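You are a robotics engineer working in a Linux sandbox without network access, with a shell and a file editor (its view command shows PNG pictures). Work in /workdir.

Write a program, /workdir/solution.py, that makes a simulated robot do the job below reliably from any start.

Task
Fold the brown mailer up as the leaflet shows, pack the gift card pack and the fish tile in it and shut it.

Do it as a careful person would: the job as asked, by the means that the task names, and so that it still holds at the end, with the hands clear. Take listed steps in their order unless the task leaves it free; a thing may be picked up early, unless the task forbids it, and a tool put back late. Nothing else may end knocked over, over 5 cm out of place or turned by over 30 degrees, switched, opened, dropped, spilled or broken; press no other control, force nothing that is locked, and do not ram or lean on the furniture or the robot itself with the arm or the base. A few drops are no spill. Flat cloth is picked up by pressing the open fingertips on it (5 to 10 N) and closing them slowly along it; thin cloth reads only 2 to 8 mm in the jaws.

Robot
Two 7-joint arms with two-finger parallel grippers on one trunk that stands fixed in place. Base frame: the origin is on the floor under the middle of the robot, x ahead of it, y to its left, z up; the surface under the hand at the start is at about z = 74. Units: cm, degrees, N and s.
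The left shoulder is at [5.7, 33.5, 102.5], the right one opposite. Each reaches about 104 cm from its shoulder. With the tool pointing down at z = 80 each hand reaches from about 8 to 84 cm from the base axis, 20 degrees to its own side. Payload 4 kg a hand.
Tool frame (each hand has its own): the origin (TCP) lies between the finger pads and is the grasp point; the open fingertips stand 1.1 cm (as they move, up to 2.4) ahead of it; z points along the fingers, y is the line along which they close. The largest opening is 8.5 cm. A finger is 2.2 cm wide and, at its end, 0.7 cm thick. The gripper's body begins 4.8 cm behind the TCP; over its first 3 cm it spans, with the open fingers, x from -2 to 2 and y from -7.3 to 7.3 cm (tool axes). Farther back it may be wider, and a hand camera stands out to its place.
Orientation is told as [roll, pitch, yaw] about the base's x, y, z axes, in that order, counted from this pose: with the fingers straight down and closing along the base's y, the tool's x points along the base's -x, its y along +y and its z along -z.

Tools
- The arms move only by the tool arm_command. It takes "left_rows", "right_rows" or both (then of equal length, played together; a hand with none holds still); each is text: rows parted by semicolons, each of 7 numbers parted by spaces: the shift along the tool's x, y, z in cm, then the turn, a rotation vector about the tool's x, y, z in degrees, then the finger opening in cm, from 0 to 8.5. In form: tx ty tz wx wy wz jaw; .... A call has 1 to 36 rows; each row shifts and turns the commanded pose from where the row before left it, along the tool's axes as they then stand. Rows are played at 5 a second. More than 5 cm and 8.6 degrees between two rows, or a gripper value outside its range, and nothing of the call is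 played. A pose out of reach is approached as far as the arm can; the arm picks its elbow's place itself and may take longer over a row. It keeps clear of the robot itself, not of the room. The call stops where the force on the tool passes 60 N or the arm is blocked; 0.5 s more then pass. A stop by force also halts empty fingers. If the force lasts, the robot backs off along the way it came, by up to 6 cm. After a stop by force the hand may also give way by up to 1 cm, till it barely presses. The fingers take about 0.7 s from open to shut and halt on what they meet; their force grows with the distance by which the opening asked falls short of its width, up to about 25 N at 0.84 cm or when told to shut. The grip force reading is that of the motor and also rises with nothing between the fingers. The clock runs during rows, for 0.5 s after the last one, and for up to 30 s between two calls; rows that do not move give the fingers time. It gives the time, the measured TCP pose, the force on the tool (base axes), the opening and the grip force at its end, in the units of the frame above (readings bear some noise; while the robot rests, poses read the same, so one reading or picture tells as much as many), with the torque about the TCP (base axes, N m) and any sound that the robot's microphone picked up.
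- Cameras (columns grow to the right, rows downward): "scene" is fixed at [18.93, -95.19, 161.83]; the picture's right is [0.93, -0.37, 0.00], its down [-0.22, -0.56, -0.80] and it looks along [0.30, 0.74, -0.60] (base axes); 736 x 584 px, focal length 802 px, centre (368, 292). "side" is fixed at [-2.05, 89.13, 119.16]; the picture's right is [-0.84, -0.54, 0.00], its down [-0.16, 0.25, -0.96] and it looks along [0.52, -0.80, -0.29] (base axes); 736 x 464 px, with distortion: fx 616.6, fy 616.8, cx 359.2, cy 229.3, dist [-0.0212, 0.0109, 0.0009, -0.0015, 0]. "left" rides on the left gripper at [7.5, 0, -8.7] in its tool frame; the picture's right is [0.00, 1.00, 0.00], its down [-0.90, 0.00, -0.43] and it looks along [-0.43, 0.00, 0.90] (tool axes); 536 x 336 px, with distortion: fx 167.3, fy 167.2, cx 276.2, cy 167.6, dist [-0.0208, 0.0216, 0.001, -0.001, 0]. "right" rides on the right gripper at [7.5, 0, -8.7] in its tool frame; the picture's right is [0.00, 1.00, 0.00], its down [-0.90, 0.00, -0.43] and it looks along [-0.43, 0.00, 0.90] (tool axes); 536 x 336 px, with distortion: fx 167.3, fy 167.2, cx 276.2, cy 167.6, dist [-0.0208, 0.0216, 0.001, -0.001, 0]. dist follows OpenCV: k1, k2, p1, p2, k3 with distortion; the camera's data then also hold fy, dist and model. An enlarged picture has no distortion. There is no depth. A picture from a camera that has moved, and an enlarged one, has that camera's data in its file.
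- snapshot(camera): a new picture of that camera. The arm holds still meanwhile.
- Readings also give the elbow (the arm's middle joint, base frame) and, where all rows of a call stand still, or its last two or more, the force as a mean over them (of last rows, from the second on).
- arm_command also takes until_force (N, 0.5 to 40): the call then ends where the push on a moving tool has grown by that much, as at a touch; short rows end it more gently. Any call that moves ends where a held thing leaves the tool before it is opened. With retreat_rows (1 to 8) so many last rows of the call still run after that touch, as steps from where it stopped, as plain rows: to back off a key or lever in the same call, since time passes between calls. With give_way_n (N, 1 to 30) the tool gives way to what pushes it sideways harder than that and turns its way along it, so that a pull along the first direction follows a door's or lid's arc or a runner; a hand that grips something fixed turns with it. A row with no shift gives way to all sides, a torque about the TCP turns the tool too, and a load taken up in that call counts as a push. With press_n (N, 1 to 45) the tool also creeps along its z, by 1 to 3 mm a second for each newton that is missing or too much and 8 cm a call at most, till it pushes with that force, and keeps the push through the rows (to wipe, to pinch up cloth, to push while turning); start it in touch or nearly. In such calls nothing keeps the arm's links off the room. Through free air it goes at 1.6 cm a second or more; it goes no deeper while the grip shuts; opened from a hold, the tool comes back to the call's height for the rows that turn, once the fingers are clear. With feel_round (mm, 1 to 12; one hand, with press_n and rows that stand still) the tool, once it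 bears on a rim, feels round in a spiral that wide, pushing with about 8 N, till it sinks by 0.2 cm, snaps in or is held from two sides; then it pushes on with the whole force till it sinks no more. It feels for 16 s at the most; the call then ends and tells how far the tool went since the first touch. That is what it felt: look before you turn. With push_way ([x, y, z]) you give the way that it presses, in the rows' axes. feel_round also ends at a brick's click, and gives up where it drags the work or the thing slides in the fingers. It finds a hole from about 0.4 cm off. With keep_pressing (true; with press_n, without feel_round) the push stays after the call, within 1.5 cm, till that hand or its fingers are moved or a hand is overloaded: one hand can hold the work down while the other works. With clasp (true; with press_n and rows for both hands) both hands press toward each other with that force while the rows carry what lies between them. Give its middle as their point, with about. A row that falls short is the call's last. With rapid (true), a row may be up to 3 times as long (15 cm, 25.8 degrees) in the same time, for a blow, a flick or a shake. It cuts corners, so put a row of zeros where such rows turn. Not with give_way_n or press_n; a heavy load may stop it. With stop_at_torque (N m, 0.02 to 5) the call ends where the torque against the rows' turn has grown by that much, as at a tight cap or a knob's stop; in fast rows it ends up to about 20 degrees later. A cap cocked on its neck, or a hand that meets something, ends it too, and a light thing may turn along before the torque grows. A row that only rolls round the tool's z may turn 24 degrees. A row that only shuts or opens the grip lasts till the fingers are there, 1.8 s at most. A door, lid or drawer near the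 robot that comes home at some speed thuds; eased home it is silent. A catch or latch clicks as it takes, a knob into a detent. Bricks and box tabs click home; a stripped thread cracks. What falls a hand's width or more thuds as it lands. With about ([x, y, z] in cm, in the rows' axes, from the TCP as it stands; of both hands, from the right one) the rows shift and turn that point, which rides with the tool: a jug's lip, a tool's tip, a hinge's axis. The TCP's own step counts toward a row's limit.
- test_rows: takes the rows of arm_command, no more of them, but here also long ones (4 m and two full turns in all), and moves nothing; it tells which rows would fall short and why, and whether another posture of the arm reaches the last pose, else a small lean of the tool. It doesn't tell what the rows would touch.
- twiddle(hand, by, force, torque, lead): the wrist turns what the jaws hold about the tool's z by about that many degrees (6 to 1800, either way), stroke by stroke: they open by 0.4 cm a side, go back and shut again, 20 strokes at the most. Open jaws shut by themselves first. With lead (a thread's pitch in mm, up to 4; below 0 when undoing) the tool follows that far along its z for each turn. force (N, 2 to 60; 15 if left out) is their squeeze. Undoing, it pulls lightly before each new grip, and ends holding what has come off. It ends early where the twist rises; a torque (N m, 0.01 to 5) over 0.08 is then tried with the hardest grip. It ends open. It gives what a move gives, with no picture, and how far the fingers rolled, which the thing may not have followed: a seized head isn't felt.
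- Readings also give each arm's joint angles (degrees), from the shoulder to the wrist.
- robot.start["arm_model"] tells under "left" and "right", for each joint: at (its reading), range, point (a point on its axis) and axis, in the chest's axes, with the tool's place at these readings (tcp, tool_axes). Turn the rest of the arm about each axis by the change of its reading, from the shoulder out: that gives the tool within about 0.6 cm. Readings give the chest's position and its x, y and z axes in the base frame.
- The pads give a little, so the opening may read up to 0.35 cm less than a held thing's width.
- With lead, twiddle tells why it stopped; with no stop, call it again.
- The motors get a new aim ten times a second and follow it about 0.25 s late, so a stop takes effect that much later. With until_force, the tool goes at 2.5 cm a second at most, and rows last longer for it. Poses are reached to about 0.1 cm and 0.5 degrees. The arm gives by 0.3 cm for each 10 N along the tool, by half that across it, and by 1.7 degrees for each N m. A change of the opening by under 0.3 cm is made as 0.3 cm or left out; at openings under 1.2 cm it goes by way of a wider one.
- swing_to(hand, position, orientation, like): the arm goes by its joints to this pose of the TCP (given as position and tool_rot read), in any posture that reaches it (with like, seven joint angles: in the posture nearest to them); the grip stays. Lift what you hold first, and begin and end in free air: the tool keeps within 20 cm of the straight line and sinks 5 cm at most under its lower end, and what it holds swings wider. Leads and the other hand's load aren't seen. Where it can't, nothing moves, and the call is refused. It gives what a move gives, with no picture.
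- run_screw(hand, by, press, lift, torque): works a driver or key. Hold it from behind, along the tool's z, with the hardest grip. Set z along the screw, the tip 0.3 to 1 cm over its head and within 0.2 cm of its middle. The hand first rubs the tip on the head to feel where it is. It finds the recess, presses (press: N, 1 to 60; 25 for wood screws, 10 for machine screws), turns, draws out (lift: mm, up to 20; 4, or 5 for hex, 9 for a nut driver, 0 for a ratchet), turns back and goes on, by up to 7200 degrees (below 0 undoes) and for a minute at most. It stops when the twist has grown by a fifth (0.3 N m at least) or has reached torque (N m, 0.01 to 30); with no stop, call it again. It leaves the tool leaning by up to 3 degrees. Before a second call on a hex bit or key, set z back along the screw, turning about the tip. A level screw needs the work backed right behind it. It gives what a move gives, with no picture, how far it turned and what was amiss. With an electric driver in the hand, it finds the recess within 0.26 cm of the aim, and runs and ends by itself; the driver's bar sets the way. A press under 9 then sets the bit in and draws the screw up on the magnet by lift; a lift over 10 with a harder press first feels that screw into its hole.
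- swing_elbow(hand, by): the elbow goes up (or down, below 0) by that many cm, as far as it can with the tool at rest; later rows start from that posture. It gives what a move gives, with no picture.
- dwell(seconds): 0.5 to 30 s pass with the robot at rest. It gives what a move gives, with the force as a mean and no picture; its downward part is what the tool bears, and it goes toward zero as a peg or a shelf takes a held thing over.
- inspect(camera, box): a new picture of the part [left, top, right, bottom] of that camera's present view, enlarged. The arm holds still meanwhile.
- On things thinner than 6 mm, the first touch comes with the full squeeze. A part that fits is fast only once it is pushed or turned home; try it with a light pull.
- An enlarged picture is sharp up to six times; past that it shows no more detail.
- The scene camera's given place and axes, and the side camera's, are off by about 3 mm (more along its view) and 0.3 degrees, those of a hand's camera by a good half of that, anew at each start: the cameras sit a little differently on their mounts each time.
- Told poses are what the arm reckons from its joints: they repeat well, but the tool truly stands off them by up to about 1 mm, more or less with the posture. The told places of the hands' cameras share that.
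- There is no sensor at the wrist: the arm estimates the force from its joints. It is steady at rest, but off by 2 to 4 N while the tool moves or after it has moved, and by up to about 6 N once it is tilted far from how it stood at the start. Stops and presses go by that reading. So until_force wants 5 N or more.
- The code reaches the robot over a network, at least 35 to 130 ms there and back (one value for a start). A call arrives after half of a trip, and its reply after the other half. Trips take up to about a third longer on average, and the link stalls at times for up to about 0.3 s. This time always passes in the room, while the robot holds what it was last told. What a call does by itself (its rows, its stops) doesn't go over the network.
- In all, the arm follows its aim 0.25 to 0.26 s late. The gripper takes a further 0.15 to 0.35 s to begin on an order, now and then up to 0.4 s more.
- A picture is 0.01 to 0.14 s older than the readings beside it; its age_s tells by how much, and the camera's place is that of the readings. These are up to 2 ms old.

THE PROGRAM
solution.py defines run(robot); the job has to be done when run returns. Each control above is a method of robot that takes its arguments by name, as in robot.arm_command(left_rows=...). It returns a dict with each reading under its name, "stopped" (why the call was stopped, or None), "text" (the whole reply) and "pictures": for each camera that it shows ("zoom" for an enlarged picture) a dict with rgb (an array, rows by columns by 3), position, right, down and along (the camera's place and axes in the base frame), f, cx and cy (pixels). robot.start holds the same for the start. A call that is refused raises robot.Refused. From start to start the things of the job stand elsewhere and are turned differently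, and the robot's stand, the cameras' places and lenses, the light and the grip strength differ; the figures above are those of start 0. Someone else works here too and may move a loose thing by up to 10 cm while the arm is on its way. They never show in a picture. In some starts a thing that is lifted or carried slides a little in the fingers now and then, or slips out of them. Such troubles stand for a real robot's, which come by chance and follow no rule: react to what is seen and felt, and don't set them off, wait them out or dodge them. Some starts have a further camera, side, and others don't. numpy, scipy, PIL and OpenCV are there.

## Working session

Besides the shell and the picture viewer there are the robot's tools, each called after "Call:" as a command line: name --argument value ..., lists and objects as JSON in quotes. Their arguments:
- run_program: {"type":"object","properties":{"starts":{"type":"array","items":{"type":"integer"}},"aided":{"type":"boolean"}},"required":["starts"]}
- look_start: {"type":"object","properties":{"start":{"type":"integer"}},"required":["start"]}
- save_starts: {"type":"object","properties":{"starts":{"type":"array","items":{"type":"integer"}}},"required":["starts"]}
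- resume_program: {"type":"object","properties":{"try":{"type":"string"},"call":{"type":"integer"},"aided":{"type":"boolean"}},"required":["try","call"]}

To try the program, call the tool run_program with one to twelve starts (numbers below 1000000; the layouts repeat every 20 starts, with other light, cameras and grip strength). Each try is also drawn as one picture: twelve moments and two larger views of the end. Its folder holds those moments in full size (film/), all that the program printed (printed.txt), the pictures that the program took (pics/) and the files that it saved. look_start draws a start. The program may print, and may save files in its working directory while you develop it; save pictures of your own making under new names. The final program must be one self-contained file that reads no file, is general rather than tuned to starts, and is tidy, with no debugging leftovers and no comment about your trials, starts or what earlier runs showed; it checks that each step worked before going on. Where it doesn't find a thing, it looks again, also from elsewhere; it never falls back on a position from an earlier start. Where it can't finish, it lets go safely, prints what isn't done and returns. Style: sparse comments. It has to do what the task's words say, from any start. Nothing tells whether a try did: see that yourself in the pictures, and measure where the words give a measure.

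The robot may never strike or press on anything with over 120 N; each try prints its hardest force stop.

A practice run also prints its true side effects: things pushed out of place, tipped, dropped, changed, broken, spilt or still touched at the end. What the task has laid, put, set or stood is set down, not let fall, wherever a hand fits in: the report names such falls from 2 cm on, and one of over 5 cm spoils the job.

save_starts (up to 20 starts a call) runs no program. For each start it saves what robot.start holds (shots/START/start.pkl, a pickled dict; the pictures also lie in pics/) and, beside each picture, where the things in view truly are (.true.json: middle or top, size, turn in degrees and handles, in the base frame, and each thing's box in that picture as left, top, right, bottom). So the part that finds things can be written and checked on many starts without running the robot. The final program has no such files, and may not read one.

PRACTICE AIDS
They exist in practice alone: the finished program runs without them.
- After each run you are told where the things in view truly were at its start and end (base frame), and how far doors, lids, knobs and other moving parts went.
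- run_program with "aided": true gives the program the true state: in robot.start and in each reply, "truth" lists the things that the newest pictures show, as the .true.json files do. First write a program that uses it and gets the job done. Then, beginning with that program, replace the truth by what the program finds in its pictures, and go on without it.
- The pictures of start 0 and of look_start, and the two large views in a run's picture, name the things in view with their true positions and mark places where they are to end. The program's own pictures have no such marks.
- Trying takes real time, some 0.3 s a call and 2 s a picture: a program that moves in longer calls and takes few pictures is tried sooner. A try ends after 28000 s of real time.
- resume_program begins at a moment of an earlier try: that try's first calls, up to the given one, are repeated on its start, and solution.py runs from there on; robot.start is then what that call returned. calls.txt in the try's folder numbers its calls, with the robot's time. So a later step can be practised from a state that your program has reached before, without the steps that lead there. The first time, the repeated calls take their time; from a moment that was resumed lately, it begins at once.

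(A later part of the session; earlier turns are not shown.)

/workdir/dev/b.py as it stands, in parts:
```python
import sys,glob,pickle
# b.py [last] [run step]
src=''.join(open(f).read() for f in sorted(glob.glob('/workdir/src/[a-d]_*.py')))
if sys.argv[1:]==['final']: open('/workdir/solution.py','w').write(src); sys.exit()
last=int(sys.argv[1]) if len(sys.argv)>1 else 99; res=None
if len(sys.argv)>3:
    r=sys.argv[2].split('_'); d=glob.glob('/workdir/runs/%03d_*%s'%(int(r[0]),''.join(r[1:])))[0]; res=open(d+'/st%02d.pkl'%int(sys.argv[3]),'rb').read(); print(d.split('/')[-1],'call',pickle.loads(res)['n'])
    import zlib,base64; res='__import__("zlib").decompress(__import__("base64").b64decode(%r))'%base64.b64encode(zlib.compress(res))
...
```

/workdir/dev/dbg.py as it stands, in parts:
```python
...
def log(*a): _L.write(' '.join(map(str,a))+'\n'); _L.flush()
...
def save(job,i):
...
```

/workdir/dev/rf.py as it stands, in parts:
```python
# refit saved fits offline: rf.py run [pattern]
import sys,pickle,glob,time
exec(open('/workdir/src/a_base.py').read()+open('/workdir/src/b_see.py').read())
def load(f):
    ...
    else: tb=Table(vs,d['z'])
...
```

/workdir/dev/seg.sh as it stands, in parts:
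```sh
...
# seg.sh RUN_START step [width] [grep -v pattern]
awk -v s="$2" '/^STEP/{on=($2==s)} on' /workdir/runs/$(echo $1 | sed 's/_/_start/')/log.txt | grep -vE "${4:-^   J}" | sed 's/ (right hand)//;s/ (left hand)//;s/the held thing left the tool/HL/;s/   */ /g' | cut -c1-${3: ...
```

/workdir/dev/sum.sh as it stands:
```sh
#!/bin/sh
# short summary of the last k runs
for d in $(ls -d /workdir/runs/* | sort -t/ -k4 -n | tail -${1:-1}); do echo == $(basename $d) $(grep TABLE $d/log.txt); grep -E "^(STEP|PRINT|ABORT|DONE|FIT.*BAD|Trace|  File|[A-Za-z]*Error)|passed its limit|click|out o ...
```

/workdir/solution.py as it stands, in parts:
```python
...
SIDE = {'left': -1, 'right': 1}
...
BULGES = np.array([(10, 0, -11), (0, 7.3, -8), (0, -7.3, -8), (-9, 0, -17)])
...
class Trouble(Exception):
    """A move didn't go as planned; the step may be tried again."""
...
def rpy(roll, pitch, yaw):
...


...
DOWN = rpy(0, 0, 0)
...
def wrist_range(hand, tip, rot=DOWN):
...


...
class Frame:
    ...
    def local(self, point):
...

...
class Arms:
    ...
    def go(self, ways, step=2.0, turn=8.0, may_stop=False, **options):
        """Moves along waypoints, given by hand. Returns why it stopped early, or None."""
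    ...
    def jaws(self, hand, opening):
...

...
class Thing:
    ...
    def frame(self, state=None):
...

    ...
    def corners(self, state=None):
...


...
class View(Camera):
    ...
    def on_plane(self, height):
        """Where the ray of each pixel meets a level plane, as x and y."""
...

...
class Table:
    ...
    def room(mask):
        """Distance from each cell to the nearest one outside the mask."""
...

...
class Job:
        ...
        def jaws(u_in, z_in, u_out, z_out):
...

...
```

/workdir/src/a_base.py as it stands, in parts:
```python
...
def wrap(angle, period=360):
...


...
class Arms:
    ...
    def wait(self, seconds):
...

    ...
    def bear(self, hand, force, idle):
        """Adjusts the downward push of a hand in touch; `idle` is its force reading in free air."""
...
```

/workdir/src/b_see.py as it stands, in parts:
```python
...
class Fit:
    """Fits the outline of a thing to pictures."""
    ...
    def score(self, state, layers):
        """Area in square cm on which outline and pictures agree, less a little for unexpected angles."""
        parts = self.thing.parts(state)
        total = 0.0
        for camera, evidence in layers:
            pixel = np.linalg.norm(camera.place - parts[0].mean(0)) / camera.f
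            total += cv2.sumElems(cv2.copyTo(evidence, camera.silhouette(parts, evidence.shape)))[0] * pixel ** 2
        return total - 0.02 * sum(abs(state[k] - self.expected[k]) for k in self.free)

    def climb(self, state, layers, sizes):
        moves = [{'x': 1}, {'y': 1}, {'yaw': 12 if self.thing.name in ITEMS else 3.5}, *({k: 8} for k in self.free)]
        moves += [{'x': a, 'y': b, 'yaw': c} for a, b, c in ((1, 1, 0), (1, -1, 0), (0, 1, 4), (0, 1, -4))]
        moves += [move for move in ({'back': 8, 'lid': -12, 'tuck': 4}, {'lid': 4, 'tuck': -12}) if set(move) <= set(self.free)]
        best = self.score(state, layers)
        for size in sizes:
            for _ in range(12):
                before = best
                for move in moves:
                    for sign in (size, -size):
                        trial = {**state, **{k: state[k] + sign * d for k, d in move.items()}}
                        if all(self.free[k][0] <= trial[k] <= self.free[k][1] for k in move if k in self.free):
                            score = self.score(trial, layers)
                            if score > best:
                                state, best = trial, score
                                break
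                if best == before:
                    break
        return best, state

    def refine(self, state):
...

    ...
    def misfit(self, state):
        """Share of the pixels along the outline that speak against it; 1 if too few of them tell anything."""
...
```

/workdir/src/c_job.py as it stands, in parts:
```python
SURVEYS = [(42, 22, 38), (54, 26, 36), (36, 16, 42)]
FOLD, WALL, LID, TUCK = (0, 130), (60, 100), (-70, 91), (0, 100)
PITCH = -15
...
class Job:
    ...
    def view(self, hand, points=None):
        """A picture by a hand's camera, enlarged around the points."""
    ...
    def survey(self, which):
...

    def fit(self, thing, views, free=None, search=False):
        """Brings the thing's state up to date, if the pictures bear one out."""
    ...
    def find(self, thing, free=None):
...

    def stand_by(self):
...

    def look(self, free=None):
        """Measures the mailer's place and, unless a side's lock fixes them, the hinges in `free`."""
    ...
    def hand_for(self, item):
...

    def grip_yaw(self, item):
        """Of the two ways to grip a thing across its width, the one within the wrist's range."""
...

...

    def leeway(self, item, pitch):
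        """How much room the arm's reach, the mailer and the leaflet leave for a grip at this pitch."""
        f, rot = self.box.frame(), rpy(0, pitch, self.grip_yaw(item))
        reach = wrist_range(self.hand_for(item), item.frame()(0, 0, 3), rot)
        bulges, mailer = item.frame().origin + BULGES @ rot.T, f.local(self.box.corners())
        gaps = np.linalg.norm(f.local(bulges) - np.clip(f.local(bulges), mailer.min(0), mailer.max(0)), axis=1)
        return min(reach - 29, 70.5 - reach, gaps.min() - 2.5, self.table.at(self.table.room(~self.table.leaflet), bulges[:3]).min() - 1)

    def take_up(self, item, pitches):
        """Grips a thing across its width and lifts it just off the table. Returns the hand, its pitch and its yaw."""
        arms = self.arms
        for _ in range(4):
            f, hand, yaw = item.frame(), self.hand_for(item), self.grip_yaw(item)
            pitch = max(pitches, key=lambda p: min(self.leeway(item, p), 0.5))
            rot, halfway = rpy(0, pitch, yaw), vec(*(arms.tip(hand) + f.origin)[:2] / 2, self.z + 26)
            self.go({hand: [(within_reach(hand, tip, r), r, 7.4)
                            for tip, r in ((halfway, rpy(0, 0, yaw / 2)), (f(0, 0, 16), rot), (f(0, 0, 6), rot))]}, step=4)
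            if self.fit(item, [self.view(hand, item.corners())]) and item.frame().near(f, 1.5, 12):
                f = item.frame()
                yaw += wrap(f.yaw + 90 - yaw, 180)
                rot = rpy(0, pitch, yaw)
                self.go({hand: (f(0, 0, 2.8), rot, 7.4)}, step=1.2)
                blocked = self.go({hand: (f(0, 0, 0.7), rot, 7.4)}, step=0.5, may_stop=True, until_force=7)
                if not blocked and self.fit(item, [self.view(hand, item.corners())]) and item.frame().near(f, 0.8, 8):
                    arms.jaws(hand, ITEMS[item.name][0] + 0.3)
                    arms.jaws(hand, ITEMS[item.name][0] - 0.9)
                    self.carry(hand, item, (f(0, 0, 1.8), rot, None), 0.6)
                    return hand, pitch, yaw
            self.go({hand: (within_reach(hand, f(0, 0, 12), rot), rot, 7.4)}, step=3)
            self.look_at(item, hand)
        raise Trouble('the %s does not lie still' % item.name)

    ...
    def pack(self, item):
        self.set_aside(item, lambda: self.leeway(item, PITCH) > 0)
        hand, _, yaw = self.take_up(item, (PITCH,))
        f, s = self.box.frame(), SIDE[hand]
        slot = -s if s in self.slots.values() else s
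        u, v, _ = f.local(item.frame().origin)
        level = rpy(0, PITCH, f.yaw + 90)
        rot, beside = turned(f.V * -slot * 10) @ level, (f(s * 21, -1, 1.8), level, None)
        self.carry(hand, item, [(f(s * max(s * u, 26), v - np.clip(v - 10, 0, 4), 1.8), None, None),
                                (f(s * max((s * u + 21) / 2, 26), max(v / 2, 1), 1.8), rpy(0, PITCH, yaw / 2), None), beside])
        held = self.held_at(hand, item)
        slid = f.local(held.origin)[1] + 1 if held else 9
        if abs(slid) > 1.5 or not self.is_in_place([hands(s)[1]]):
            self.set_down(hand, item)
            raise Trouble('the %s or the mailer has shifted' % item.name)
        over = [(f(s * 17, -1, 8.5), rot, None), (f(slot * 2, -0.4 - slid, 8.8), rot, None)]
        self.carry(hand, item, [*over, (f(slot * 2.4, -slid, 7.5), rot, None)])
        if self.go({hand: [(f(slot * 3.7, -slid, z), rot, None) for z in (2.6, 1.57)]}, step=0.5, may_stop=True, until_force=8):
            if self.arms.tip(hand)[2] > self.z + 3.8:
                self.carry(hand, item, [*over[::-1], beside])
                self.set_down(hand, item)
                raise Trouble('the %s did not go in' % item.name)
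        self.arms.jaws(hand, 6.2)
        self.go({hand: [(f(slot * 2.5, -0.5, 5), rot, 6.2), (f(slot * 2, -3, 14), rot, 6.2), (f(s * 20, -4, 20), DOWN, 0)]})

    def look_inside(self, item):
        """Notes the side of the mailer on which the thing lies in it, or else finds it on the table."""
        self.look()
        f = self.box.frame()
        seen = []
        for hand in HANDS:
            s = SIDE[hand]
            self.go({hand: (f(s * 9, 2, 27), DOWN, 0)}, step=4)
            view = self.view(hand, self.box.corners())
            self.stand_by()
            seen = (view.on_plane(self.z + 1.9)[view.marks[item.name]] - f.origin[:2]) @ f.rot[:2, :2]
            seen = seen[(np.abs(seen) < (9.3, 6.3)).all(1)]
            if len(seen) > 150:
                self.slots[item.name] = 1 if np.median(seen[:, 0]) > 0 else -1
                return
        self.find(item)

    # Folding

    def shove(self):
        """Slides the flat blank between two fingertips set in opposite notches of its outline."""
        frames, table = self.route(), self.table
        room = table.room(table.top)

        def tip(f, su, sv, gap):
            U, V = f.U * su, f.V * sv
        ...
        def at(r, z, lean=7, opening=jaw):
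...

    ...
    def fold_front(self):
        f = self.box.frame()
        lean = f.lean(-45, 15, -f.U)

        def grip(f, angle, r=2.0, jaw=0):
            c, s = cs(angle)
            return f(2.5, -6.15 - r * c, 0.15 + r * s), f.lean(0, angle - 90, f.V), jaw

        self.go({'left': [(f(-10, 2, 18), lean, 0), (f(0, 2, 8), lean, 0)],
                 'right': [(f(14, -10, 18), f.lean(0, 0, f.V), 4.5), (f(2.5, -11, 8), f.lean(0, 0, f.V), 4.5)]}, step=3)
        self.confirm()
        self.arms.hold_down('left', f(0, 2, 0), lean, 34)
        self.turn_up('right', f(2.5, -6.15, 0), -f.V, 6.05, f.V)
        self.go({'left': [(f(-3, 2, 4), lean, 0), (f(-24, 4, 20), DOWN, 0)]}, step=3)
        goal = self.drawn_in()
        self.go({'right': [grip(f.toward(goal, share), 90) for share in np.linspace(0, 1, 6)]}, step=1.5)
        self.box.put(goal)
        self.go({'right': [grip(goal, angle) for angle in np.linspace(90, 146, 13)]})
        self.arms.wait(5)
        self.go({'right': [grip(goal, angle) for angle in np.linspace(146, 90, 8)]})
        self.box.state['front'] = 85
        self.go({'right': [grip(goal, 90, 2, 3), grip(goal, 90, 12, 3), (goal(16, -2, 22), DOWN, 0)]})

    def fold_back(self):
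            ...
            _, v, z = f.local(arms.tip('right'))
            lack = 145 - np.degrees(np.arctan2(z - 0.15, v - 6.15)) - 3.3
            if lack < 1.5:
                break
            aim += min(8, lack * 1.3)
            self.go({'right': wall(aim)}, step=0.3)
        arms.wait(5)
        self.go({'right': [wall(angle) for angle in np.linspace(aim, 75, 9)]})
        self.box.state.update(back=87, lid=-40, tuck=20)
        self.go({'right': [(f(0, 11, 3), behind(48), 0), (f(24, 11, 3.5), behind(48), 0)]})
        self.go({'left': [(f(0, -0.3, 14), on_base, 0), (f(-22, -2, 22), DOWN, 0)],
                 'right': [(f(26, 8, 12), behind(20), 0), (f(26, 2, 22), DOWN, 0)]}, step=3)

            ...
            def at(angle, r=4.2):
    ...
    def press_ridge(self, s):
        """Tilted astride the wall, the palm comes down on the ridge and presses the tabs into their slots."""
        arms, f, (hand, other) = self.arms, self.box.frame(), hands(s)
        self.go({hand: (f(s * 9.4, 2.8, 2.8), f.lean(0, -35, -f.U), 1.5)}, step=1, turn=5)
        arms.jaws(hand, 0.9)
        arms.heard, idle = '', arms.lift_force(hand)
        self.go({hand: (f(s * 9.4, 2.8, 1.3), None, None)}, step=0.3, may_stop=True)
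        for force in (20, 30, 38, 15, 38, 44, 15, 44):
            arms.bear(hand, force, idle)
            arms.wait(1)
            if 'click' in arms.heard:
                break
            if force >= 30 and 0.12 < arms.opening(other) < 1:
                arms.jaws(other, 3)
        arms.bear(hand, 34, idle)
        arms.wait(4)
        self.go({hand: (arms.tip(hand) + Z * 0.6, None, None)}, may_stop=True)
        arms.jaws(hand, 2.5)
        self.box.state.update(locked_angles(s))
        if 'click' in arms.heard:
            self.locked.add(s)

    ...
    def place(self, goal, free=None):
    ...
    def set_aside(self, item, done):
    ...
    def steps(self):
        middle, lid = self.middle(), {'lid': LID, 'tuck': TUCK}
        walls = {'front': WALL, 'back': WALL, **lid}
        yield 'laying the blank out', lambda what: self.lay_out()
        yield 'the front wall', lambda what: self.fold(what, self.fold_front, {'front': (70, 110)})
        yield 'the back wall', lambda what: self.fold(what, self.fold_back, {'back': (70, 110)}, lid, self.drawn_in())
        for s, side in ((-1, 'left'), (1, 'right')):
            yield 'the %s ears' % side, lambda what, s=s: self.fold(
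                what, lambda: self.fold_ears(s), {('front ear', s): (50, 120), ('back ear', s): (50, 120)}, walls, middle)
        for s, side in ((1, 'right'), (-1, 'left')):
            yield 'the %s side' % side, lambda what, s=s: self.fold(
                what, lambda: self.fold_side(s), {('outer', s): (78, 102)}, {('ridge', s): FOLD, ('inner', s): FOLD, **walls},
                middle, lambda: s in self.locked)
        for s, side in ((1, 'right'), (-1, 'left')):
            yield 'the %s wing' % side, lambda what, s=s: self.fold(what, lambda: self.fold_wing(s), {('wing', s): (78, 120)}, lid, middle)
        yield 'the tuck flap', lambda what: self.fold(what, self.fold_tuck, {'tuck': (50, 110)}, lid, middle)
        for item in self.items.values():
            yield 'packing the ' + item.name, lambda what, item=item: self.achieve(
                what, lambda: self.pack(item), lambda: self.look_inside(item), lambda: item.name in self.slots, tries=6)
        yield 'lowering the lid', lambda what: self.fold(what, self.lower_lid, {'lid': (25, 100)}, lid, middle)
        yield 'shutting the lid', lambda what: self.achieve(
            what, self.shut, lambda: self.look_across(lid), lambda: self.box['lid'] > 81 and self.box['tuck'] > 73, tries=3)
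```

View /tmp/a.png

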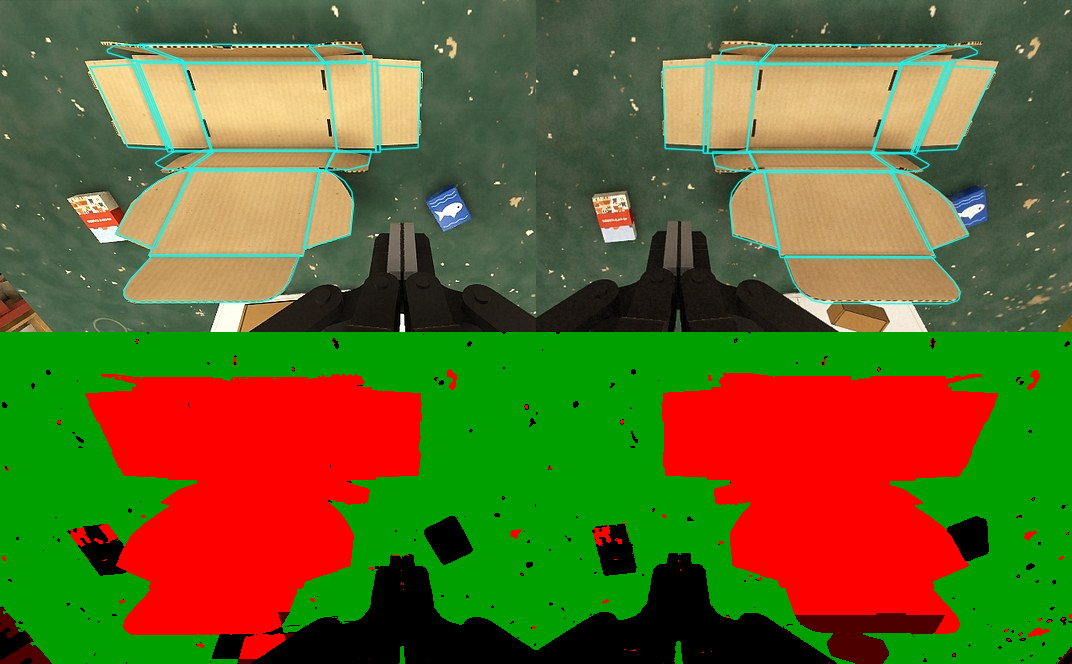

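```bash
cd /workdir; cat > dev/rf2.py <<'E'
# refit saved mailer fits with free hinges; stats
import sys,re; A=sys.argv[1:]; sys.argv=['x']; exec(open('/workdir/dev/rf.py').read().split("if __name__")[0])
from multiprocessing import Pool
NM={'front':'front wall','back':'back wall','lid':'lid','tuck':'tuck flap'}
for s_,w_ in ((-1,'left'),(1,'right')): NM.update({('front ear',s_):w_+' front ear',('back ear',s_):w_+' back ear',('outer',s_):w_+' outer wall',('wing',s_):w_+' lid wing'})
def one(f):
    d,vs,tb,th=load(f)
    if not d['free'] or d['search']: return
    if not any(isinstance(k,tuple) and 'ear' in k[0] for k in d['free']) and 'all' not in A: return
    if 'ears' in A:
        for s in(-1,1):
            for k,a,w in(('front ear',-6,'front'),('back ear',-13,'back')):
                if th.state[k,s]==0 and th.state[w]>50: th.state[k,s]=a
                if (k,s) in d['free']: d['free'][k,s]=(-20,130)
    F=Fit(th,vs,tb,d['free']); s=F.refine(th.state); p=d['pose']
    e={'x':s['x']-p[0],'y':s['y']-p[1],'yaw':wrap(s['yaw']-p[2])}
    for k in d['free']:
        if k in NM and NM[k] in d['T']: e[k if isinstance(k,str) else k[0]]=s[k]-d['T'][NM[k]]['now']
    return e
fs=sorted(sum((glob.glob('/workdir/runs/%03d_*/f*mail.pkl'%int(a)) for a in A if a.isdigit()),[]))
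cv2.setNumThreads(1)
R=[r for r in Pool(2).map(one,fs) if r]
print(len(R),' '.join('%s %.2f/%.2f/%.2f'%(k,np.mean(v),np.std(v),np.abs(v).max()) for k in dict.fromkeys(k for r in R for k in r) for v in [[r[k] for r in R if k in r]]))
E
time python3 dev/rf2.py 74 76; python3 dev/rf2.py 74 76 ears
python3 - <<'E'
p='/workdir/src/b_see.py'; s=open(p).read()
a="""        moves += [move for move in ({'back': 8, 'lid': -12, 'tuck': 4}, {'lid': 4, 'tuck': -12}) if set(move) <= set(self.free)]
"""
b="""        coupled = {'back': 8, 'lid': -12, 'tuck': 4}, {'lid': 4, 'tuck': -12}, {'x': 1, 'front': -9, 'back': 9, 'lid': -9}, {'x': 1, 'lid': 5}
        moves += [move for move in coupled if set(move) <= {'x', *self.free}]
"""
assert a in s; open(p,'w').write(s.replace(a,b))
E
python3 dev/rf2.py 74 76 ears; sed -i 's/total - 0.02 \* sum/total - 0.05 * sum/' src/b_see.py;  python3 dev/rf2.py 74 76 ears
```

```text
36 x 0.15/0.29/0.95 y 0.04/0.12/0.22 yaw -0.00/0.31/0.62 front ear -5.52/19.18/65.50 back ear 7.57/6.48/20.40 front -4.62/3.01/10.10 back -3.70/2.53/8.10 lid 7.10/3.83/14.86 tuck -4.26/5.10/15.02
36 x 0.14/0.27/1.00 y 0.03/0.13/0.29 yaw -0.00/0.29/0.63 front ear -4.36/12.02/53.38 back ear 3.16/4.61/13.00 front -3.84/3.16/9.18 back -2.98/2.26/5.48 lid 6.08/3.61/12.06 tuck -4.48/5.03/12.98
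36 x 0.13/0.18/0.47 y 0.04/0.13/0.29 yaw -0.02/0.27/0.63 front ear -0.65/7.78/37.40 back ear 3.23/4.87/13.76 front -3.74/2.73/7.34 back -3.10/1.50/5.83 lid 6.18/2.94/12.51 tuck -4.70/4.91/12.26
36 x 0.13/0.18/0.47 y 0.03/0.14/0.29 yaw -0.02/0.26/0.55 front ear -1.09/2.10/6.50 back ear 2.81/3.98/13.04 front -3.70/2.71/7.34 back -3.11/1.46/5.83 lid 6.23/3.00/12.51 tuck -4.48/5.01/14.50
real	0m5.303s
user	0m8.933s
sys	0m0.814s
```

```bash
cd /workdir; python3 - <<'E'
p='src/c_job.py'; s=open(p).read()
def rep(a,b,n=1):
    global s
    assert s.count(a)==n,(a,s.count(a)); s=s.replace(a,b)
rep("FOLD, WALL, LID, TUCK = (0, 130),","FOLD, WALL, LID, TUCK = (-20, 130),")
rep("        self.box.state['front'] = 85\n","        self.box.state.update({'front': 85, ('front ear', -1): -6, ('front ear', 1): -6})\n")
rep("        self.box.state.update(back=87, lid=-40, tuck=20)\n","        self.box.state.update({'back': 80, 'lid': -25, 'tuck': 22, ('back ear', -1): -13, ('back ear', 1): -13})\n")
rep("{('front ear', s): (50, 120), ('back ear', s): (50, 120)}","{('front ear', s): (35, 130), ('back ear', s): (35, 130)}")
rep("        arms.bear(hand, 34, idle)\n        arms.wait(4)","        arms.bear(hand, 42, idle)\n        arms.wait(4)")
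open(p,'w').write(s)
E
python3 - <<'E'
import sys; sys.argv=['x']; exec(open('/workdir/dev/rf.py').read().split("if __name__")[0])
import re
for run in ('076_start112','076_start117','074_start109'):
    L=open('/workdir/runs/%s/log.txt'%run).read()
    for step,keys in ((2,[('front ear',-1),('back ear',-1)]),(6,[('wing',1)]),(8,['tuck']),(4,[('outer',1)]),(11,['lid'])):
        seg=L.split('STEP %d '%step)[1].split('STEP')[0]; n=re.findall(r'FIT@(\d+) mailer',seg)[-1]
        d,vs,tb,th=load('/workdir/runs/%s/f%03d_mail.pkl'%(run,int(n)))
        free=dict(d['free'] or {})
        for k in keys: th.state[k]=85 if k!='tuck' else 67; free[k]=(-20,130) if k!='lid' else (-70,91)
        F=Fit(th,vs,tb,free); s=F.refine(th.state); print(run,step,{k:round(s[k]) for k in keys},'m%.2f'%F.misfit(s))
E
grep -h "back wall" -A40 runs/076*/log.txt | grep "^FIT" | grep -o "back=.*" | awk 'NF==3'
```

```text
076_start112 2 {('front ear', -1): -6, ('back ear', -1): -10} m0.01
076_start112 6 {('wing', 1): -1} m0.01
076_start112 8 {'tuck': 15} m0.01
076_start112 4 {('outer', 1): 1} m0.02
076_start112 11 {'lid': -24} m0.02
076_start117 2 {('front ear', -1): 85, ('back ear', -1): -11} m0.04
076_start117 6 {('wing', 1): 0} m0.02
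076_start117 8 {'tuck': 18} m0.04
076_start117 4 {('outer', 1): 1} m0.01
076_start117 11 {'lid': -25} m0.03
074_start109 2 {('front ear', -1): 83, ('back ear', -1): -9} m0.05
074_start109 6 {('wing', 1): -1} m0.02
074_start109 8 {'tuck': 20} m0.02
074_start109 4 {('outer', 1): -2} m0.02
074_start109 11 {'lid': -28} m0.02
back=77/82 lid=-18/-24 tuck=23/22
back=77/82 lid=-16/-25 tuck=16/22
back=77/81 lid=-15/-24 tuck=17/24
```

```bash
cd /workdir; cat > /tmp/t.py <<'E'
import sys; sys.argv=['x']; exec(open('/workdir/dev/rf.py').read().split("if __name__")[0])
import re
o=[]
for run in sorted(glob.glob('/workdir/runs/07[46]*')):
    L=open(run+'/log.txt').read()
    seg=L.split('STEP 3 ')[1].split('STEP')[0]; n=re.findall(r'FIT@(\d+) mailer',seg)[0]
    d,vs,tb,th=load('%s/f%03d_mail.pkl'%(run,int(n)))
    free=dict(d['free'] or {}); keys=[('front ear',-1),('back ear',-1)]
    for k in keys: th.state[k]=85; free[k]=(-20,130)
    F=Fit(th,vs,tb,free); s=F.refine(th.state); o.append(round(s[keys[0]]))
print(o)
E
for w in 0.02 0.03; do sed -i -E "s/total - 0.0[0-9] \* sum/total - $w * sum/" src/b_see.py; python3 /tmp/t.py; python3 dev/rf2.py 74 76 ears; done
```

```text
[-5, -4, -6, -4, -4, -6, -5, -5, -4, -1]
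36 x 0.13/0.18/0.47 y 0.04/0.13/0.29 yaw -0.02/0.27/0.63 front ear -0.65/7.78/37.40 back ear 3.23/4.87/13.76 front -3.74/2.73/7.34 back -3.10/1.50/5.83 lid 6.18/2.94/12.51 tuck -4.70/4.91/12.26
[-5, -4, -6, -4, -4, -6, -4, -4, -4, -1]
36 x 0.13/0.18/0.47 y 0.03/0.13/0.29 yaw -0.01/0.27/0.55 front ear 0.04/6.62/37.40 back ear 3.05/4.61/13.76 front -3.74/2.67/7.34 back -3.03/1.42/5.83 lid 6.05/2.99/12.51 tuck -4.28/4.87/12.26
```

```bash
cd /workdir; sed -i "s/(35, 130), ('back ear', s): (35, 130)/(25, 130), ('back ear', s): (25, 130)/" src/c_job.py; grep -hE -B1 "(pack|park|take_up):[0-9]+ .*STOP" runs/0[67]*/log.txt | grep -v "^--" | sed 's/(right hand)//;s/(left hand)//' | cut -c1-170; grep -lE "(pack|park|take_up):[0-9]+ .*STOP" runs/0[67]*/log.txt
```

```text
#336 pack:790 r(40.5 -18.6 75.99)F(-0 0 1)o5.47   | 38.8 1.4 -98.0 lid=-20 gift(39.7, -18.4, 76.0)/-91
#337 pack:792 r(41.8 -4.2 76.50)F(-0 1 3)o4.63 STOP 13 : the held thing left the tool  | 39.5 7.0 -86.0 lid=-22 rR=90 iR=89 wR=103 gift(40.8, -4.6, 76.7)/142T90
#301 take_up:769 r(71.1 -26.7 75.78)F(0 2 -3)o5.47   | 40.9 0.0 -92.0 gift(71.2, -26.2, 75.9)/165
#302 pack:821 r(55.8 -26.4 75.93)F(-0 -1 -1)o4.59 STOP 10 : the held thing left the tool  | 40.9 0.0 -91.8 gift(56.2, -26.0, 74.8)/-147
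#330 take_up:769 r(56.4 -26.2 75.85)F(-1 0 -2)o5.51   | 40.9 0.0 -92.0 gift(56.2, -25.9, 75.8)/-147
#331 pack:821 r(39.5 -20.8 75.83)F(3 -2 0)o4.59 STOP 11 : the held thing left the tool  | 40.9 0.0 -92.0 gift(41.8, -21.8, 74.8)/-101
#321 take_up:779 r(61.5 -31.4 75.87)F(-1 -0 -0)o5.48   | 41.7 -0.3 -90.9 gift(61.4, -31.4, 76.0)/-83
#322 pack:831 r(50.5 -26.0 75.89)F(0 -1 2)o4.72 STOP 7 : the held thing left the tool  | 41.7 -0.3 -91.0 gift(51.2, -26.4, 74.8)/-89
runs/068_start115/log.txt
runs/072_start100/log.txt
runs/076_start116/log.txt
```

```bash
cd /workdir; cat >> dev/dbg.py <<'E'
DROPS={}
_carry=Job.carry
def carry(s,hand,item,way,step=2.5):
    if DROPS.get(item.name) and isinstance(way,list) and len(way)==3 and way[0][0][2]>s.z+8 and way[2][0][2]>s.z+7:
        u=DROPS[item.name].pop(0); f=s.box.frame(); sd=SIDE[hand]
        s.go({hand:[way[0],(f(sd*u,-0.7,8.6),None,None)]},step=2.5); s.arms.jaws(hand,7); s.arms.wait(1.5)
        t=s.robot.T[item.name]; log('PRINT DROP',item.name,u,f.local(np.array(t['centre'])),wrap(t['yaw']-f.yaw,180),t.get('tilt'))
        raise Trouble('dropped')
    return _carry(s,hand,item,way,step)
Job.carry=carry
E
python3 dev/b.py 99 76_117 10; echo "DROPS={'gift card pack':[14,12,10.5,8],'fish tile':[14,12,10.5,8]}" >> solution.py
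```

```text
076_start117 call 267
```

Call:
resume_program --try "076_start117" --call 267 --aided true

```text
start 117: the program ran to its end; ended at 743 s after 166 calls; force stops 0; side effects: order cards was dropped, not set down; gift card pack was let fall 7 cm into its place; picture: runs/077_start117/film.png
truly, at the start (base frame, cm): brown mailer middle [39.3, -6.1, 74.1], turned -71.0 degrees; gift card pack middle [58.8, -28.5, 74.8], turned -33.0 degrees; brown mailer inside top [39.7, -6.0, 74.3], turned -71.0 degrees; fish tile middle [60.6, 26.3, 74.8], turned -172.0 degrees; brown mailer left lid wing middle [53.3, 10.1, 74.1], turned to 0.0 degrees (shut 90.0, open 0.0); brown mailer left back ear middle [44.0, 8.3, 74.1], turned to 0.0 degrees (shut 90.0, open 0.0); brown mailer lid middle [56.6, -0.3, 74.1], turned to -0.0 degrees (shut 90.0, open 0.0); brown mailer right inner wall middle [45.6, -24.7, 74.1], turned to 0.0 degrees (shut 90.0, open 0.0); brown mailer tuck flap middle [64.9, 2.4, 74.1], turned to -0.0 degrees (shut 90.0, open 0.0); brown mailer right wall top middle [44.5, -21.6, 74.1], turned to 0.0 degrees (shut 90.0, open 0.0); brown mailer back wall middle [48.1, -3.2, 74.1], turned to -0.0 degrees (shut 90.0, open 0.0); brown mailer right outer wall middle [43.4, -18.4, 74.1], turned to 0.0 degrees (shut 90.0, open 0.0); brown mailer right back ear middle [51.8, -14.9, 74.1], turned to 0.0 degrees (shut 90.0, open 0.0); brown mailer left outer wall middle [35.2, 6.1, 74.1], turned to 0.0 degrees (shut 90.0, open 0.0); brown mailer left wall top middle [34.2, 9.3, 74.1], turned to 0.0 degrees (shut 90.0, open 0.0); brown mailer left inner wall middle [33.1, 12.5, 74.1], turned to 0.0 degrees (shut 90.0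, open 0.0)
truly, at the end (base frame, cm): brown mailer middle [43.1, -2.6, 83.3], turned -83.0 degrees; gift card pack middle [41.2, -13.6, 74.8], turned 97.0 degrees; brown mailer inside top [43.5, -2.7, 83.4], turned -83.0 degrees; fish tile middle [60.6, 26.3, 74.8], turned -172.0 degrees; brown mailer left lid wing middle [50.9, -10.3, 96.3], turned to 75.8 degrees (shut 90.0, open 0.0); brown mailer tuck flap middle [54.7, -19.2, 89.8], turned to 65.1 degrees (shut 90.0, open 0.0); brown mailer left wall top middle [43.4, -5.1, 94.4], turned to 79.8 degrees (shut 90.0, open 0.0); brown mailer lid middle [53.1, -12.3, 87.3], turned to -24.0 degrees (shut 90.0, open 0.0); brown mailer left front ear middle [39.7, -2.5, 93.3], turned to 89.5 degrees (shut 90.0, open 0.0); brown mailer left inner wall middle [43.1, -2.5, 93.0], turned to 99.4 degrees (shut 90.0, open 0.0); brown mailer left outer wall middle [43.1, -2.1, 93.6], turned to 89.6 degrees (shut 90.0, open 0.0); brown mailer left back ear middle [46.5, -1.7, 93.3], turned to 89.5 degrees (shut 90.0, open 0.0); brown mailer front wall middle [37.3, -6.1, 84.4], turned to 89.6 degrees (shut 90.0, open 0.0); brown mailer right lid wing middle [51.6, -16.4, 79.6], turned to 93.2 degrees (shut 90.0, open 0.0); brown mailer back wall middle [49.6, -4.7, 84.4], turned to 89.4 degrees (shut 90.0, open 0.0); brown mailer right wall top middle [44.2, -11.6, 76.5], turned to 73.6 degrees (shut 90.0, open 0.0)
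truly, parts that move: brown mailer left lid wing turns from 90 (shut) to 0 (open) degrees: 0 at the start, 0 to 159.2 on the way, 75.8 at the end; brown mailer left back ear turns from 90 (shut) to 0 (open) degrees: 0 at the start, -27.9 to 144.3 on the way, 89.5 at the end; brown mailer lid turns from 90 (shut) to 0 (open) degrees: -0 at the start, -48.2 to 7.7 on the way, -24 at the end; brown mailer right inner wall turns from 90 (shut) to 0 (open) degrees: 0 at the start, 0 to 125.6 on the way, 105.5 at the end; brown mailer tuck flap turns from 90 (shut) to 0 (open) degrees: -0 at the start, -0 to 113.2 on the way, 65.1 at the end; brown mailer right wall top turns from 90 (shut) to 0 (open) degrees: 0 at the start, -3.1 to 86.8 on the way, 73.6 at the end; brown mailer back wall turns from 90 (shut) to 0 (open) degrees: -0 at the start, -0.1 to 147 on the way, 89.4 at the end; brown mailer right outer wall turns from 90 (shut) to 0 (open) degrees: 0 at the start, -0.1 to 90.6 on the way, 89.8 at the end
packing the gift card pack: dropped
setting the gift card pack aside: the gift card pack is not in the fingers
setting the gift card pack aside: the gift card pack does not lie still
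setting the gift card pack aside: the gift card pack does not lie still
setting the gift card pack aside: the gift card pack does not lie still
```

```bash
cd /workdir; sh dev/sum.sh 1 150 30
```

```text
== 077_start117
S 10@267
PRINT DROP gift card pack 14 [14.19 -0.51  0.86] 1.7099999999999795 0
PRINT packing the gift card pack: dropped
PRINT setting the gift card pack aside: the gift card pack is not in the fingers
PRINT setting the gift card pack aside: the gift card pack does not lie still
PRINT setting the gift card pack aside: the gift card pack does not lie still
PRINT setting the gift card pack aside: the gift card pack does not lie still
ABORT Unfinished('setting the gift card pack aside did not succeed') [-79.0, 50.7, -92.4, 79.9, 51.4, 98.2, 175.3] [-37.6, 27.1, -77.0, 100.5, 27.9, 7
```

```bash
cd /workdir; python3 - <<'E'
p='src/c_job.py'; s=open(p).read()
def rep(a,b,n=1):
    global s
    assert s.count(a)==n,(a,s.count(a)); s=s.replace(a,b)
a=s[s.index("    def leeway("):s.index("    def take_up(")]
rep(a,'''    def bulges(self, item, pitch):
        return item.frame().origin + BULGES @ rpy(0, pitch, self.grip_yaw(item)).T

    def gap(self, item, pitch, at=None):
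        """How much room the mailer, where it stands or at another frame, leaves for a grip at this pitch."""
        f = self.box.frame()
        mailer, hand = f.local(self.box.corners()), (at or f).local(self.bulges(item, pitch))
        return np.linalg.norm(hand - np.clip(hand, mailer.min(0), mailer.max(0)), axis=1).min() - 2.5

    def leeway(self, item, pitch):
        """The least room that the arm's reach, the mailer and the leaflet leave for a grip at this pitch."""
        reach = wrist_range(self.hand_for(item), item.frame()(0, 0, 3), rpy(0, pitch, self.grip_yaw(item)))
        leaflet = self.table.at(self.table.room(~self.table.leaflet), self.bulges(item, pitch)[:3]).min() - 1
        return min(reach - 29, 70.5 - reach, self.gap(item, pitch), leaflet)

    def make_room(self, item):
        """Draws the mailer aside from a thing that lies too close by."""
        f, middle, s = self.box.frame(), self.middle(), SIDE[self.hand_for(item)]
        if self.gap(item, PITCH) < 0:
            goals = [Frame(middle.x, s * y, middle.yaw, self.z) for y in (0, 4, 8, 12) if y > s * f.y + 2.5]
            if goals:
                self.place(max(goals, key=lambda goal: min(self.gap(item, PITCH, goal), 2)))

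''')
rep("""            rot, halfway = rpy(0, pitch, yaw)""","""            if self.gap(item, pitch) < -1.5:
                raise Trouble('the %s lies too close to the mailer' % item.name)
            rot, halfway = rpy(0, pitch, yaw)""")
rep("""        self.set_aside(item, lambda: self.leeway(item, PITCH) > 0)
""","""        self.make_room(item)
        self.set_aside(item, lambda: self.leeway(item, PITCH) > 0)
""")
open(p,'w').write(s)
E
python3 dev/b.py 99 76_117 10; echo "DROPS={'gift card pack':[14,11.5,9.5,8],'fish tile':[13,11,9.5,8]}" >> solution.py
```

```text
076_start117 call 267
```

Call:
resume_program --try "076_start117" --call 267 --aided true

```text
start 117: the program ran to its end; ended at 712 s after 130 calls; force stops 0; side effects: order cards was dropped, not set down; gift card pack was let fall 7 cm into its place; picture: runs/078_start117/film.png
truly, at the start (base frame, cm): brown mailer middle [39.3, -6.1, 74.1], turned -71.0 degrees; gift card pack middle [58.8, -28.5, 74.8], turned -33.0 degrees; brown mailer inside top [39.7, -6.0, 74.3], turned -71.0 degrees; fish tile middle [60.6, 26.3, 74.8], turned -172.0 degrees; brown mailer left lid wing middle [53.3, 10.1, 74.1], turned to 0.0 degrees (shut 90.0, open 0.0); brown mailer left back ear middle [44.0, 8.3, 74.1], turned to 0.0 degrees (shut 90.0, open 0.0); brown mailer lid middle [56.6, -0.3, 74.1], turned to -0.0 degrees (shut 90.0, open 0.0); brown mailer right inner wall middle [45.6, -24.7, 74.1], turned to 0.0 degrees (shut 90.0, open 0.0); brown mailer tuck flap middle [64.9, 2.4, 74.1], turned to -0.0 degrees (shut 90.0, open 0.0); brown mailer right wall top middle [44.5, -21.6, 74.1], turned to 0.0 degrees (shut 90.0, open 0.0); brown mailer back wall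 middle [48.1, -3.2, 74.1], turned to -0.0 degrees (shut 90.0, open 0.0); brown mailer right outer wall middle [43.4, -18.4, 74.1], turned to 0.0 degrees (shut 90.0, open 0.0); brown mailer right back ear middle [51.8, -14.9, 74.1], turned to 0.0 degrees (shut 90.0, open 0.0); brown mailer left outer wall middle [35.2, 6.1, 74.1], turned to 0.0 degrees (shut 90.0, open 0.0); brown mailer left wall top middle [34.2, 9.3, 74.1], turned to 0.0 degrees (shut 90.0, open 0.0); brown mailer left inner wall middle [33.1, 12.5, 74.1], turned to 0.0 degrees (shut 90.0, open 0.0)
truly, at the end (base frame, cm): brown mailer middle [42.5, 12.1, 74.1], turned -90.0 degrees; gift card pack middle [42.2, 0.4, 76.7], turned 90.0 degrees; brown mailer inside top [42.9, 12.1, 74.3], turned -90.0 degrees; fish tile middle [60.6, 26.3, 74.8], turned -172.0 degrees; brown mailer tuck flap middle [52.2, 12.1, 93.1], turned to 65.6 degrees (shut 90.0, open 0.0); brown mailer left lid wing middle [49.3, 20.7, 86.7], turned to 93.0 degrees (shut 90.0, open 0.0); brown mailer lid middle [51.3, 12.1, 85.7], turned to -25.1 degrees (shut 90.0, open 0.0); brown mailer right lid wing middle [49.3, 3.6, 86.7], turned to 94.2 degrees (shut 90.0, open 0.0); brown mailer left wall top middle [42.5, 21.7, 80.3], turned to 79.9 degrees (shut 90.0, open 0.0); brown mailer right wall top middle [42.5, 2.6, 80.3], turned to 85.3 degrees (shut 90.0, open 0.0); brown mailer front wall middle [36.4, 12.1, 77.2], turned to 90.3 degrees (shut 90.0, open 0.0); brown mailer left inner wall middle [42.5, 21.3, 77.4], turned to 99.3 degrees (shut 90.0, open 0.0); brown mailer left outer wall middle [42.5, 22.0, 77.2], turned to 89.6 degrees (shut 90.0, open 0.0); brown mailer left back ear middle [45.9, 21.7, 77.1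], turned to 89.5 degrees (shut 90.0, open 0.0); brown mailer back wall middle [48.7, 12.1, 77.2], turned to 89.4 degrees (shut 90.0, open 0.0); brown mailer right front ear middle [39.1, 2.6, 77.1], turned to 89.5 degrees (shut 90.0, open 0.0)
truly, parts that move: brown mailer left lid wing turns from 90 (shut) to 0 (open) degrees: 0 at the start, 0 to 93 on the way, 93 at the end; brown mailer left back ear turns from 90 (shut) to 0 (open) degrees: 0 at the start, 0 to 89.5 on the way, 89.5 at the end; brown mailer lid turns from 90 (shut) to 0 (open) degrees: -0 at the start, -25.8 to -0 on the way, -25.1 at the end; brown mailer right inner wall turns from 90 (shut) to 0 (open) degrees: 0 at the start, 0 to 94 on the way, 94 at the end; brown mailer tuck flap turns from 90 (shut) to 0 (open) degrees: -0 at the start, -0 to 65.7 on the way, 65.6 at the end; brown mailer right wall top turns from 90 (shut) to 0 (open) degrees: 0 at the start, 0 to 85.4 on the way, 85.3 at the end; brown mailer back wall turns from 90 (shut) to 0 (open) degrees: -0 at the start, -0 to 89.4 on the way, 89.4 at the end; brown mailer right outer wall turns from 90 (shut) to 0 (open) degrees: 0 at the start, 0 to 89.6 on the way, 89.6 at the end
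packing the gift card pack: dropped
packing the gift card pack: dropped
packing the gift card pack: dropped
```

```bash
cd /workdir; sh dev/sum.sh 1 150 30
```

```text
== 078_start117
S 10@267
PRINT DROP gift card pack 14 [14.2  -0.41  0.86] 2.7099999999999795 0
PRINT packing the gift card pack: dropped
PRINT DROP gift card pack 11.5 [16.21 -0.53  0.86] 2.125000000000014 180
PRINT packing the gift card pack: dropped
PRINT DROP gift card pack 9.5 [11.78 -0.61  2.76] -0.4200000000000159 90
PRINT packing the gift card pack: dropped
FIT@391 gift c BAD m 1.00 1.00 1.00 1.00 (77.7 -65.8 64.0) err 35.53 -66.20 -26.0 
FIT@394 gift c BAD m 1.00 1.00 1.00 1.00 (81.6 -65.8 40.0) err 39.41 -66.23 -50.0 
FIT@397 gift c BAD m 1.00 1.00 1.00 (42.7 3.4 106.6) err 0.54 2.96 16.6 
ABORT Unfinished('the gift card pack is not to be seen') [-26.3, 13.1, -72.3, 75.6, 13.0, 99.9, 137.3] [-27.3, 17.5, -80.5, 74.7, 17.9, 101.7, 131.1]
```

```bash
cd /workdir; python3 dev/b.py 99 76_117 10; echo "DROPS={'gift card pack':[7],'fish tile':[11.5,5]}" >> solution.py
```

```text
076_start117 call 267
```

Call:
resume_program --try "076_start117" --call 267 --aided true

```text
start 117: the program ran to its end; ended at 606 s after 40 calls; force stops 0; side effects: order cards was dropped, not set down; gift card pack was let fall 7 cm into its place; picture: runs/079_start117/film.png
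truly, at the start (base frame, cm): brown mailer middle [39.3, -6.1, 74.1], turned -71.0 degrees; gift card pack middle [58.8, -28.5, 74.8], turned -33.0 degrees; brown mailer inside top [39.7, -6.0, 74.3], turned -71.0 degrees; fish tile middle [60.6, 26.3, 74.8], turned -172.0 degrees; brown mailer left lid wing middle [53.3, 10.1, 74.1], turned to 0.0 degrees (shut 90.0, open 0.0); brown mailer left back ear middle [44.0, 8.3, 74.1], turned to 0.0 degrees (shut 90.0, open 0.0); brown mailer lid middle [56.6, -0.3, 74.1], turned to -0.0 degrees (shut 90.0, open 0.0); brown mailer right inner wall middle [45.6, -24.7, 74.1], turned to 0.0 degrees (shut 90.0, open 0.0); brown mailer tuck flap middle [64.9, 2.4, 74.1], turned to -0.0 degrees (shut 90.0, open 0.0); brown mailer right wall top middle [44.5, -21.6, 74.1], turned to 0.0 degrees (shut 90.0, open 0.0); brown mailer back wall middle [48.1, -3.2, 74.1], turned to -0.0 degrees (shut 90.0, open 0.0); brown mailer right outer wall middle [43.4, -18.4, 74.1], turned to 0.0 degrees (shut 90.0, open 0.0); brown mailer right back ear middle [51.8, -14.9, 74.1], turned to 0.0 degrees (shut 90.0, open 0.0); brown mailer left outer wall middle [35.2, 6.1, 74.1], turned to 0.0 degrees (shut 90.0, open 0.0); brown mailer left wall top middle [34.2, 9.3, 74.1], turned to 0.0 degrees (shut 90.0, open 0.0); brown mailer left inner wall middle [33.1, 12.5, 74.1], turned to 0.0 degrees (shut 90.0, open 0.0)
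truly, at the end (base frame, cm): brown mailer middle [40.9, 0.2, 74.1], turned -88.0 degrees; gift card pack middle [40.3, -2.3, 75.1], turned -86.0 degrees; brown mailer inside top [41.3, 0.2, 74.3], turned -88.0 degrees; fish tile middle [60.6, 26.3, 74.8], turned -172.0 degrees; brown mailer tuck flap middle [50.7, 0.6, 93.1], turned to 65.7 degrees (shut 90.0, open 0.0); brown mailer left lid wing middle [47.4, 9.1, 86.7], turned to 93.0 degrees (shut 90.0, open 0.0); brown mailer right lid wing middle [48.1, -8.0, 86.7], turned to 94.3 degrees (shut 90.0, open 0.0); brown mailer lid middle [49.8, 0.6, 85.6], turned to -25.7 degrees (shut 90.0, open 0.0); brown mailer left wall top middle [40.5, 9.7, 80.3], turned to 79.9 degrees (shut 90.0, open 0.0); brown mailer right wall top middle [41.3, -9.3, 80.3], turned to 85.4 degrees (shut 90.0, open 0.0); brown mailer left inner wall middle [40.5, 9.3, 77.4], turned to 99.3 degrees (shut 90.0, open 0.0); brown mailer right front ear middle [37.8, -9.4, 77.1], turned to 89.5 degrees (shut 90.0, open 0.0); brown mailer left outer wall middle [40.5, 10.1, 77.2], turned to 89.6 degrees (shut 90.0, open 0.0); brown mailer right outer wall middle [41.3, -9.6, 77.2], turned to 89.6 degrees (shut 90.0, open 0.0); brown mailer right inner wall middle [41.3, -8.9, 77.3], turned to 93.9 degrees (shut 90.0, open 0.0); brown mailer left back ear middle [43.9, 9.9, 77.1], turned to 89.5 degrees (shut 90.0, open 0.0)
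truly, parts that move: brown mailer left lid wing turns from 90 (shut) to 0 (open) degrees: 0 at the start, 0 to 93 on the way, 93 at the end; brown mailer left back ear turns from 90 (shut) to 0 (open) degrees: 0 at the start, 0 to 89.5 on the way, 89.5 at the end; brown mailer lid turns from 90 (shut) to 0 (open) degrees: -0 at the start, -25.8 to -0 on the way, -25.7 at the end; brown mailer right inner wall turns from 90 (shut) to 0 (open) degrees: 0 at the start, 0 to 93.9 on the way, 93.9 at the end; brown mailer tuck flap turns from 90 (shut) to 0 (open) degrees: -0 at the start, -0 to 65.7 on the way, 65.7 at the end; brown mailer right wall top turns from 90 (shut) to 0 (open) degrees: 0 at the start, 0 to 85.4 on the way, 85.4 at the end; brown mailer back wall turns from 90 (shut) to 0 (open) degrees: -0 at the start, -0 to 89.4 on the way, 89.4 at the end; brown mailer right outer wall turns from 90 (shut) to 0 (open) degrees: 0 at the start, 0 to 89.6 on the way, 89.6 at the end
packing the gift card pack: dropped
```

```bash
cd /workdir; sh dev/sum.sh 1 150 30
```

```text
== 079_start117
S 10@267
PRINT DROP gift card pack 7 [ 2.45 -0.93  1.16] 0.7099999999999653 180
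PRINT packing the gift card pack: dropped
FIT@301 gift c BAD m 1.00 1.00 (75.6 -65.7 40.0) err 35.27 -63.40 -54.0 
FIT@304 gift c BAD m 1.00 1.00 (83.7 -65.8 40.0) err 43.37 -63.53 -54.0 
FIT@307 gift c BAD m 0.19 1.00 (58.3 -66.0 40.0) err 17.99 -63.71 -54.0 
ABORT Unfinished('the gift card pack is not to be seen') [-22.4, 11.8, -65.9, 75.0, 11.0, 99.9, 138.9] [-28.2, 23.1, -90.1, 74.7, 23.8, 104.1, 124.2]
```

```bash
cd /workdir; ls runs/079_start117/pics | head -20; python3 - <<'E'
from PIL import Image; import glob, numpy as np
fs=sorted(glob.glob('/workdir/runs/079_start117/pics/*.png')); 
print(len(fs))
E
```

```text
314_zoom.json
314_zoom.png
316_zoom.json
316_zoom.png
319_zoom.json
319_zoom.png
324_zoom.json
324_zoom.png
325_zoom.json
325_zoom.png
339_zoom.json
339_zoom.png
340_zoom.json
340_zoom.png
342_zoom.json
342_zoom.png
345_zoom.json
345_zoom.png
348_zoom.json
348_zoom.png
15
```

```bash
cd /workdir; python3 - <<'E'
from PIL import Image; import glob, numpy as np
P='/workdir/runs/079_start117/pics/%s_zoom.png'
Image.fromarray(np.hstack([np.array(Image.open(P%n).convert('RGB')) for n in (342,345)])).save('/tmp/a.png')
E
```

```text
(no output)
```

View /tmp/a.png

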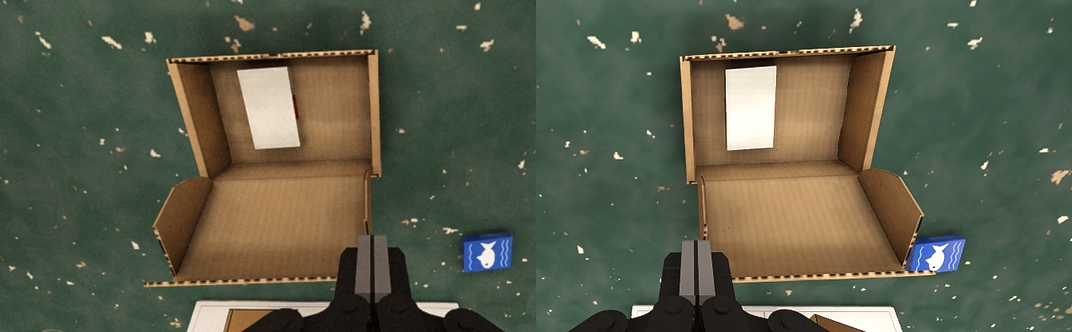

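```bash
cd /workdir; python3 - <<'E'
p='src/c_job.py'; s=open(p).read()
a=s[s.index("    def look_inside("):s.index("    # Folding")]
s=s.replace(a,'''    def look_inside(self, item):
        """Notes the side of the mailer on which the thing lies in it, or else finds it on the table."""
        self.look()
        f, views = self.box.frame(), []

        def shows(view, mask, least):
            seen = (view.on_plane(self.z + 1.9)[mask] - f.origin[:2]) @ f.rot[:2, :2]
            seen = seen[(np.abs(seen) < (9.3, 6.3)).all(1)]
            if len(seen) * ((view.place[2] - self.z) / view.f) ** 2 > least:
                self.slots[item.name] = 1 if np.median(seen[:, 0]) > 0 else -1
            return item.name in self.slots

        for hand, s in SIDE.items():
            self.go({hand: (f(s * 9, 2, 27), DOWN, 0)}, step=4)
            views.append(self.view(hand, self.box.corners()))
            self.stand_by()
            if shows(views[-1], views[-1].marks[item.name], 4):
                return
        # A thing that has slipped may lie face down, and then it shows plain white.
        if not self.fit(item, self.survey(0), search=True) and not any(shows(view, view.white, 22) for view in views):
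            self.find(item)

''')
open(p,'w').write(s)
E
python3 dev/b.py 99 76_117 10; echo "DROPS={'gift card pack':[7],'fish tile':[11.5,5]}" >> solution.py
```

```text
076_start117 call 267
```

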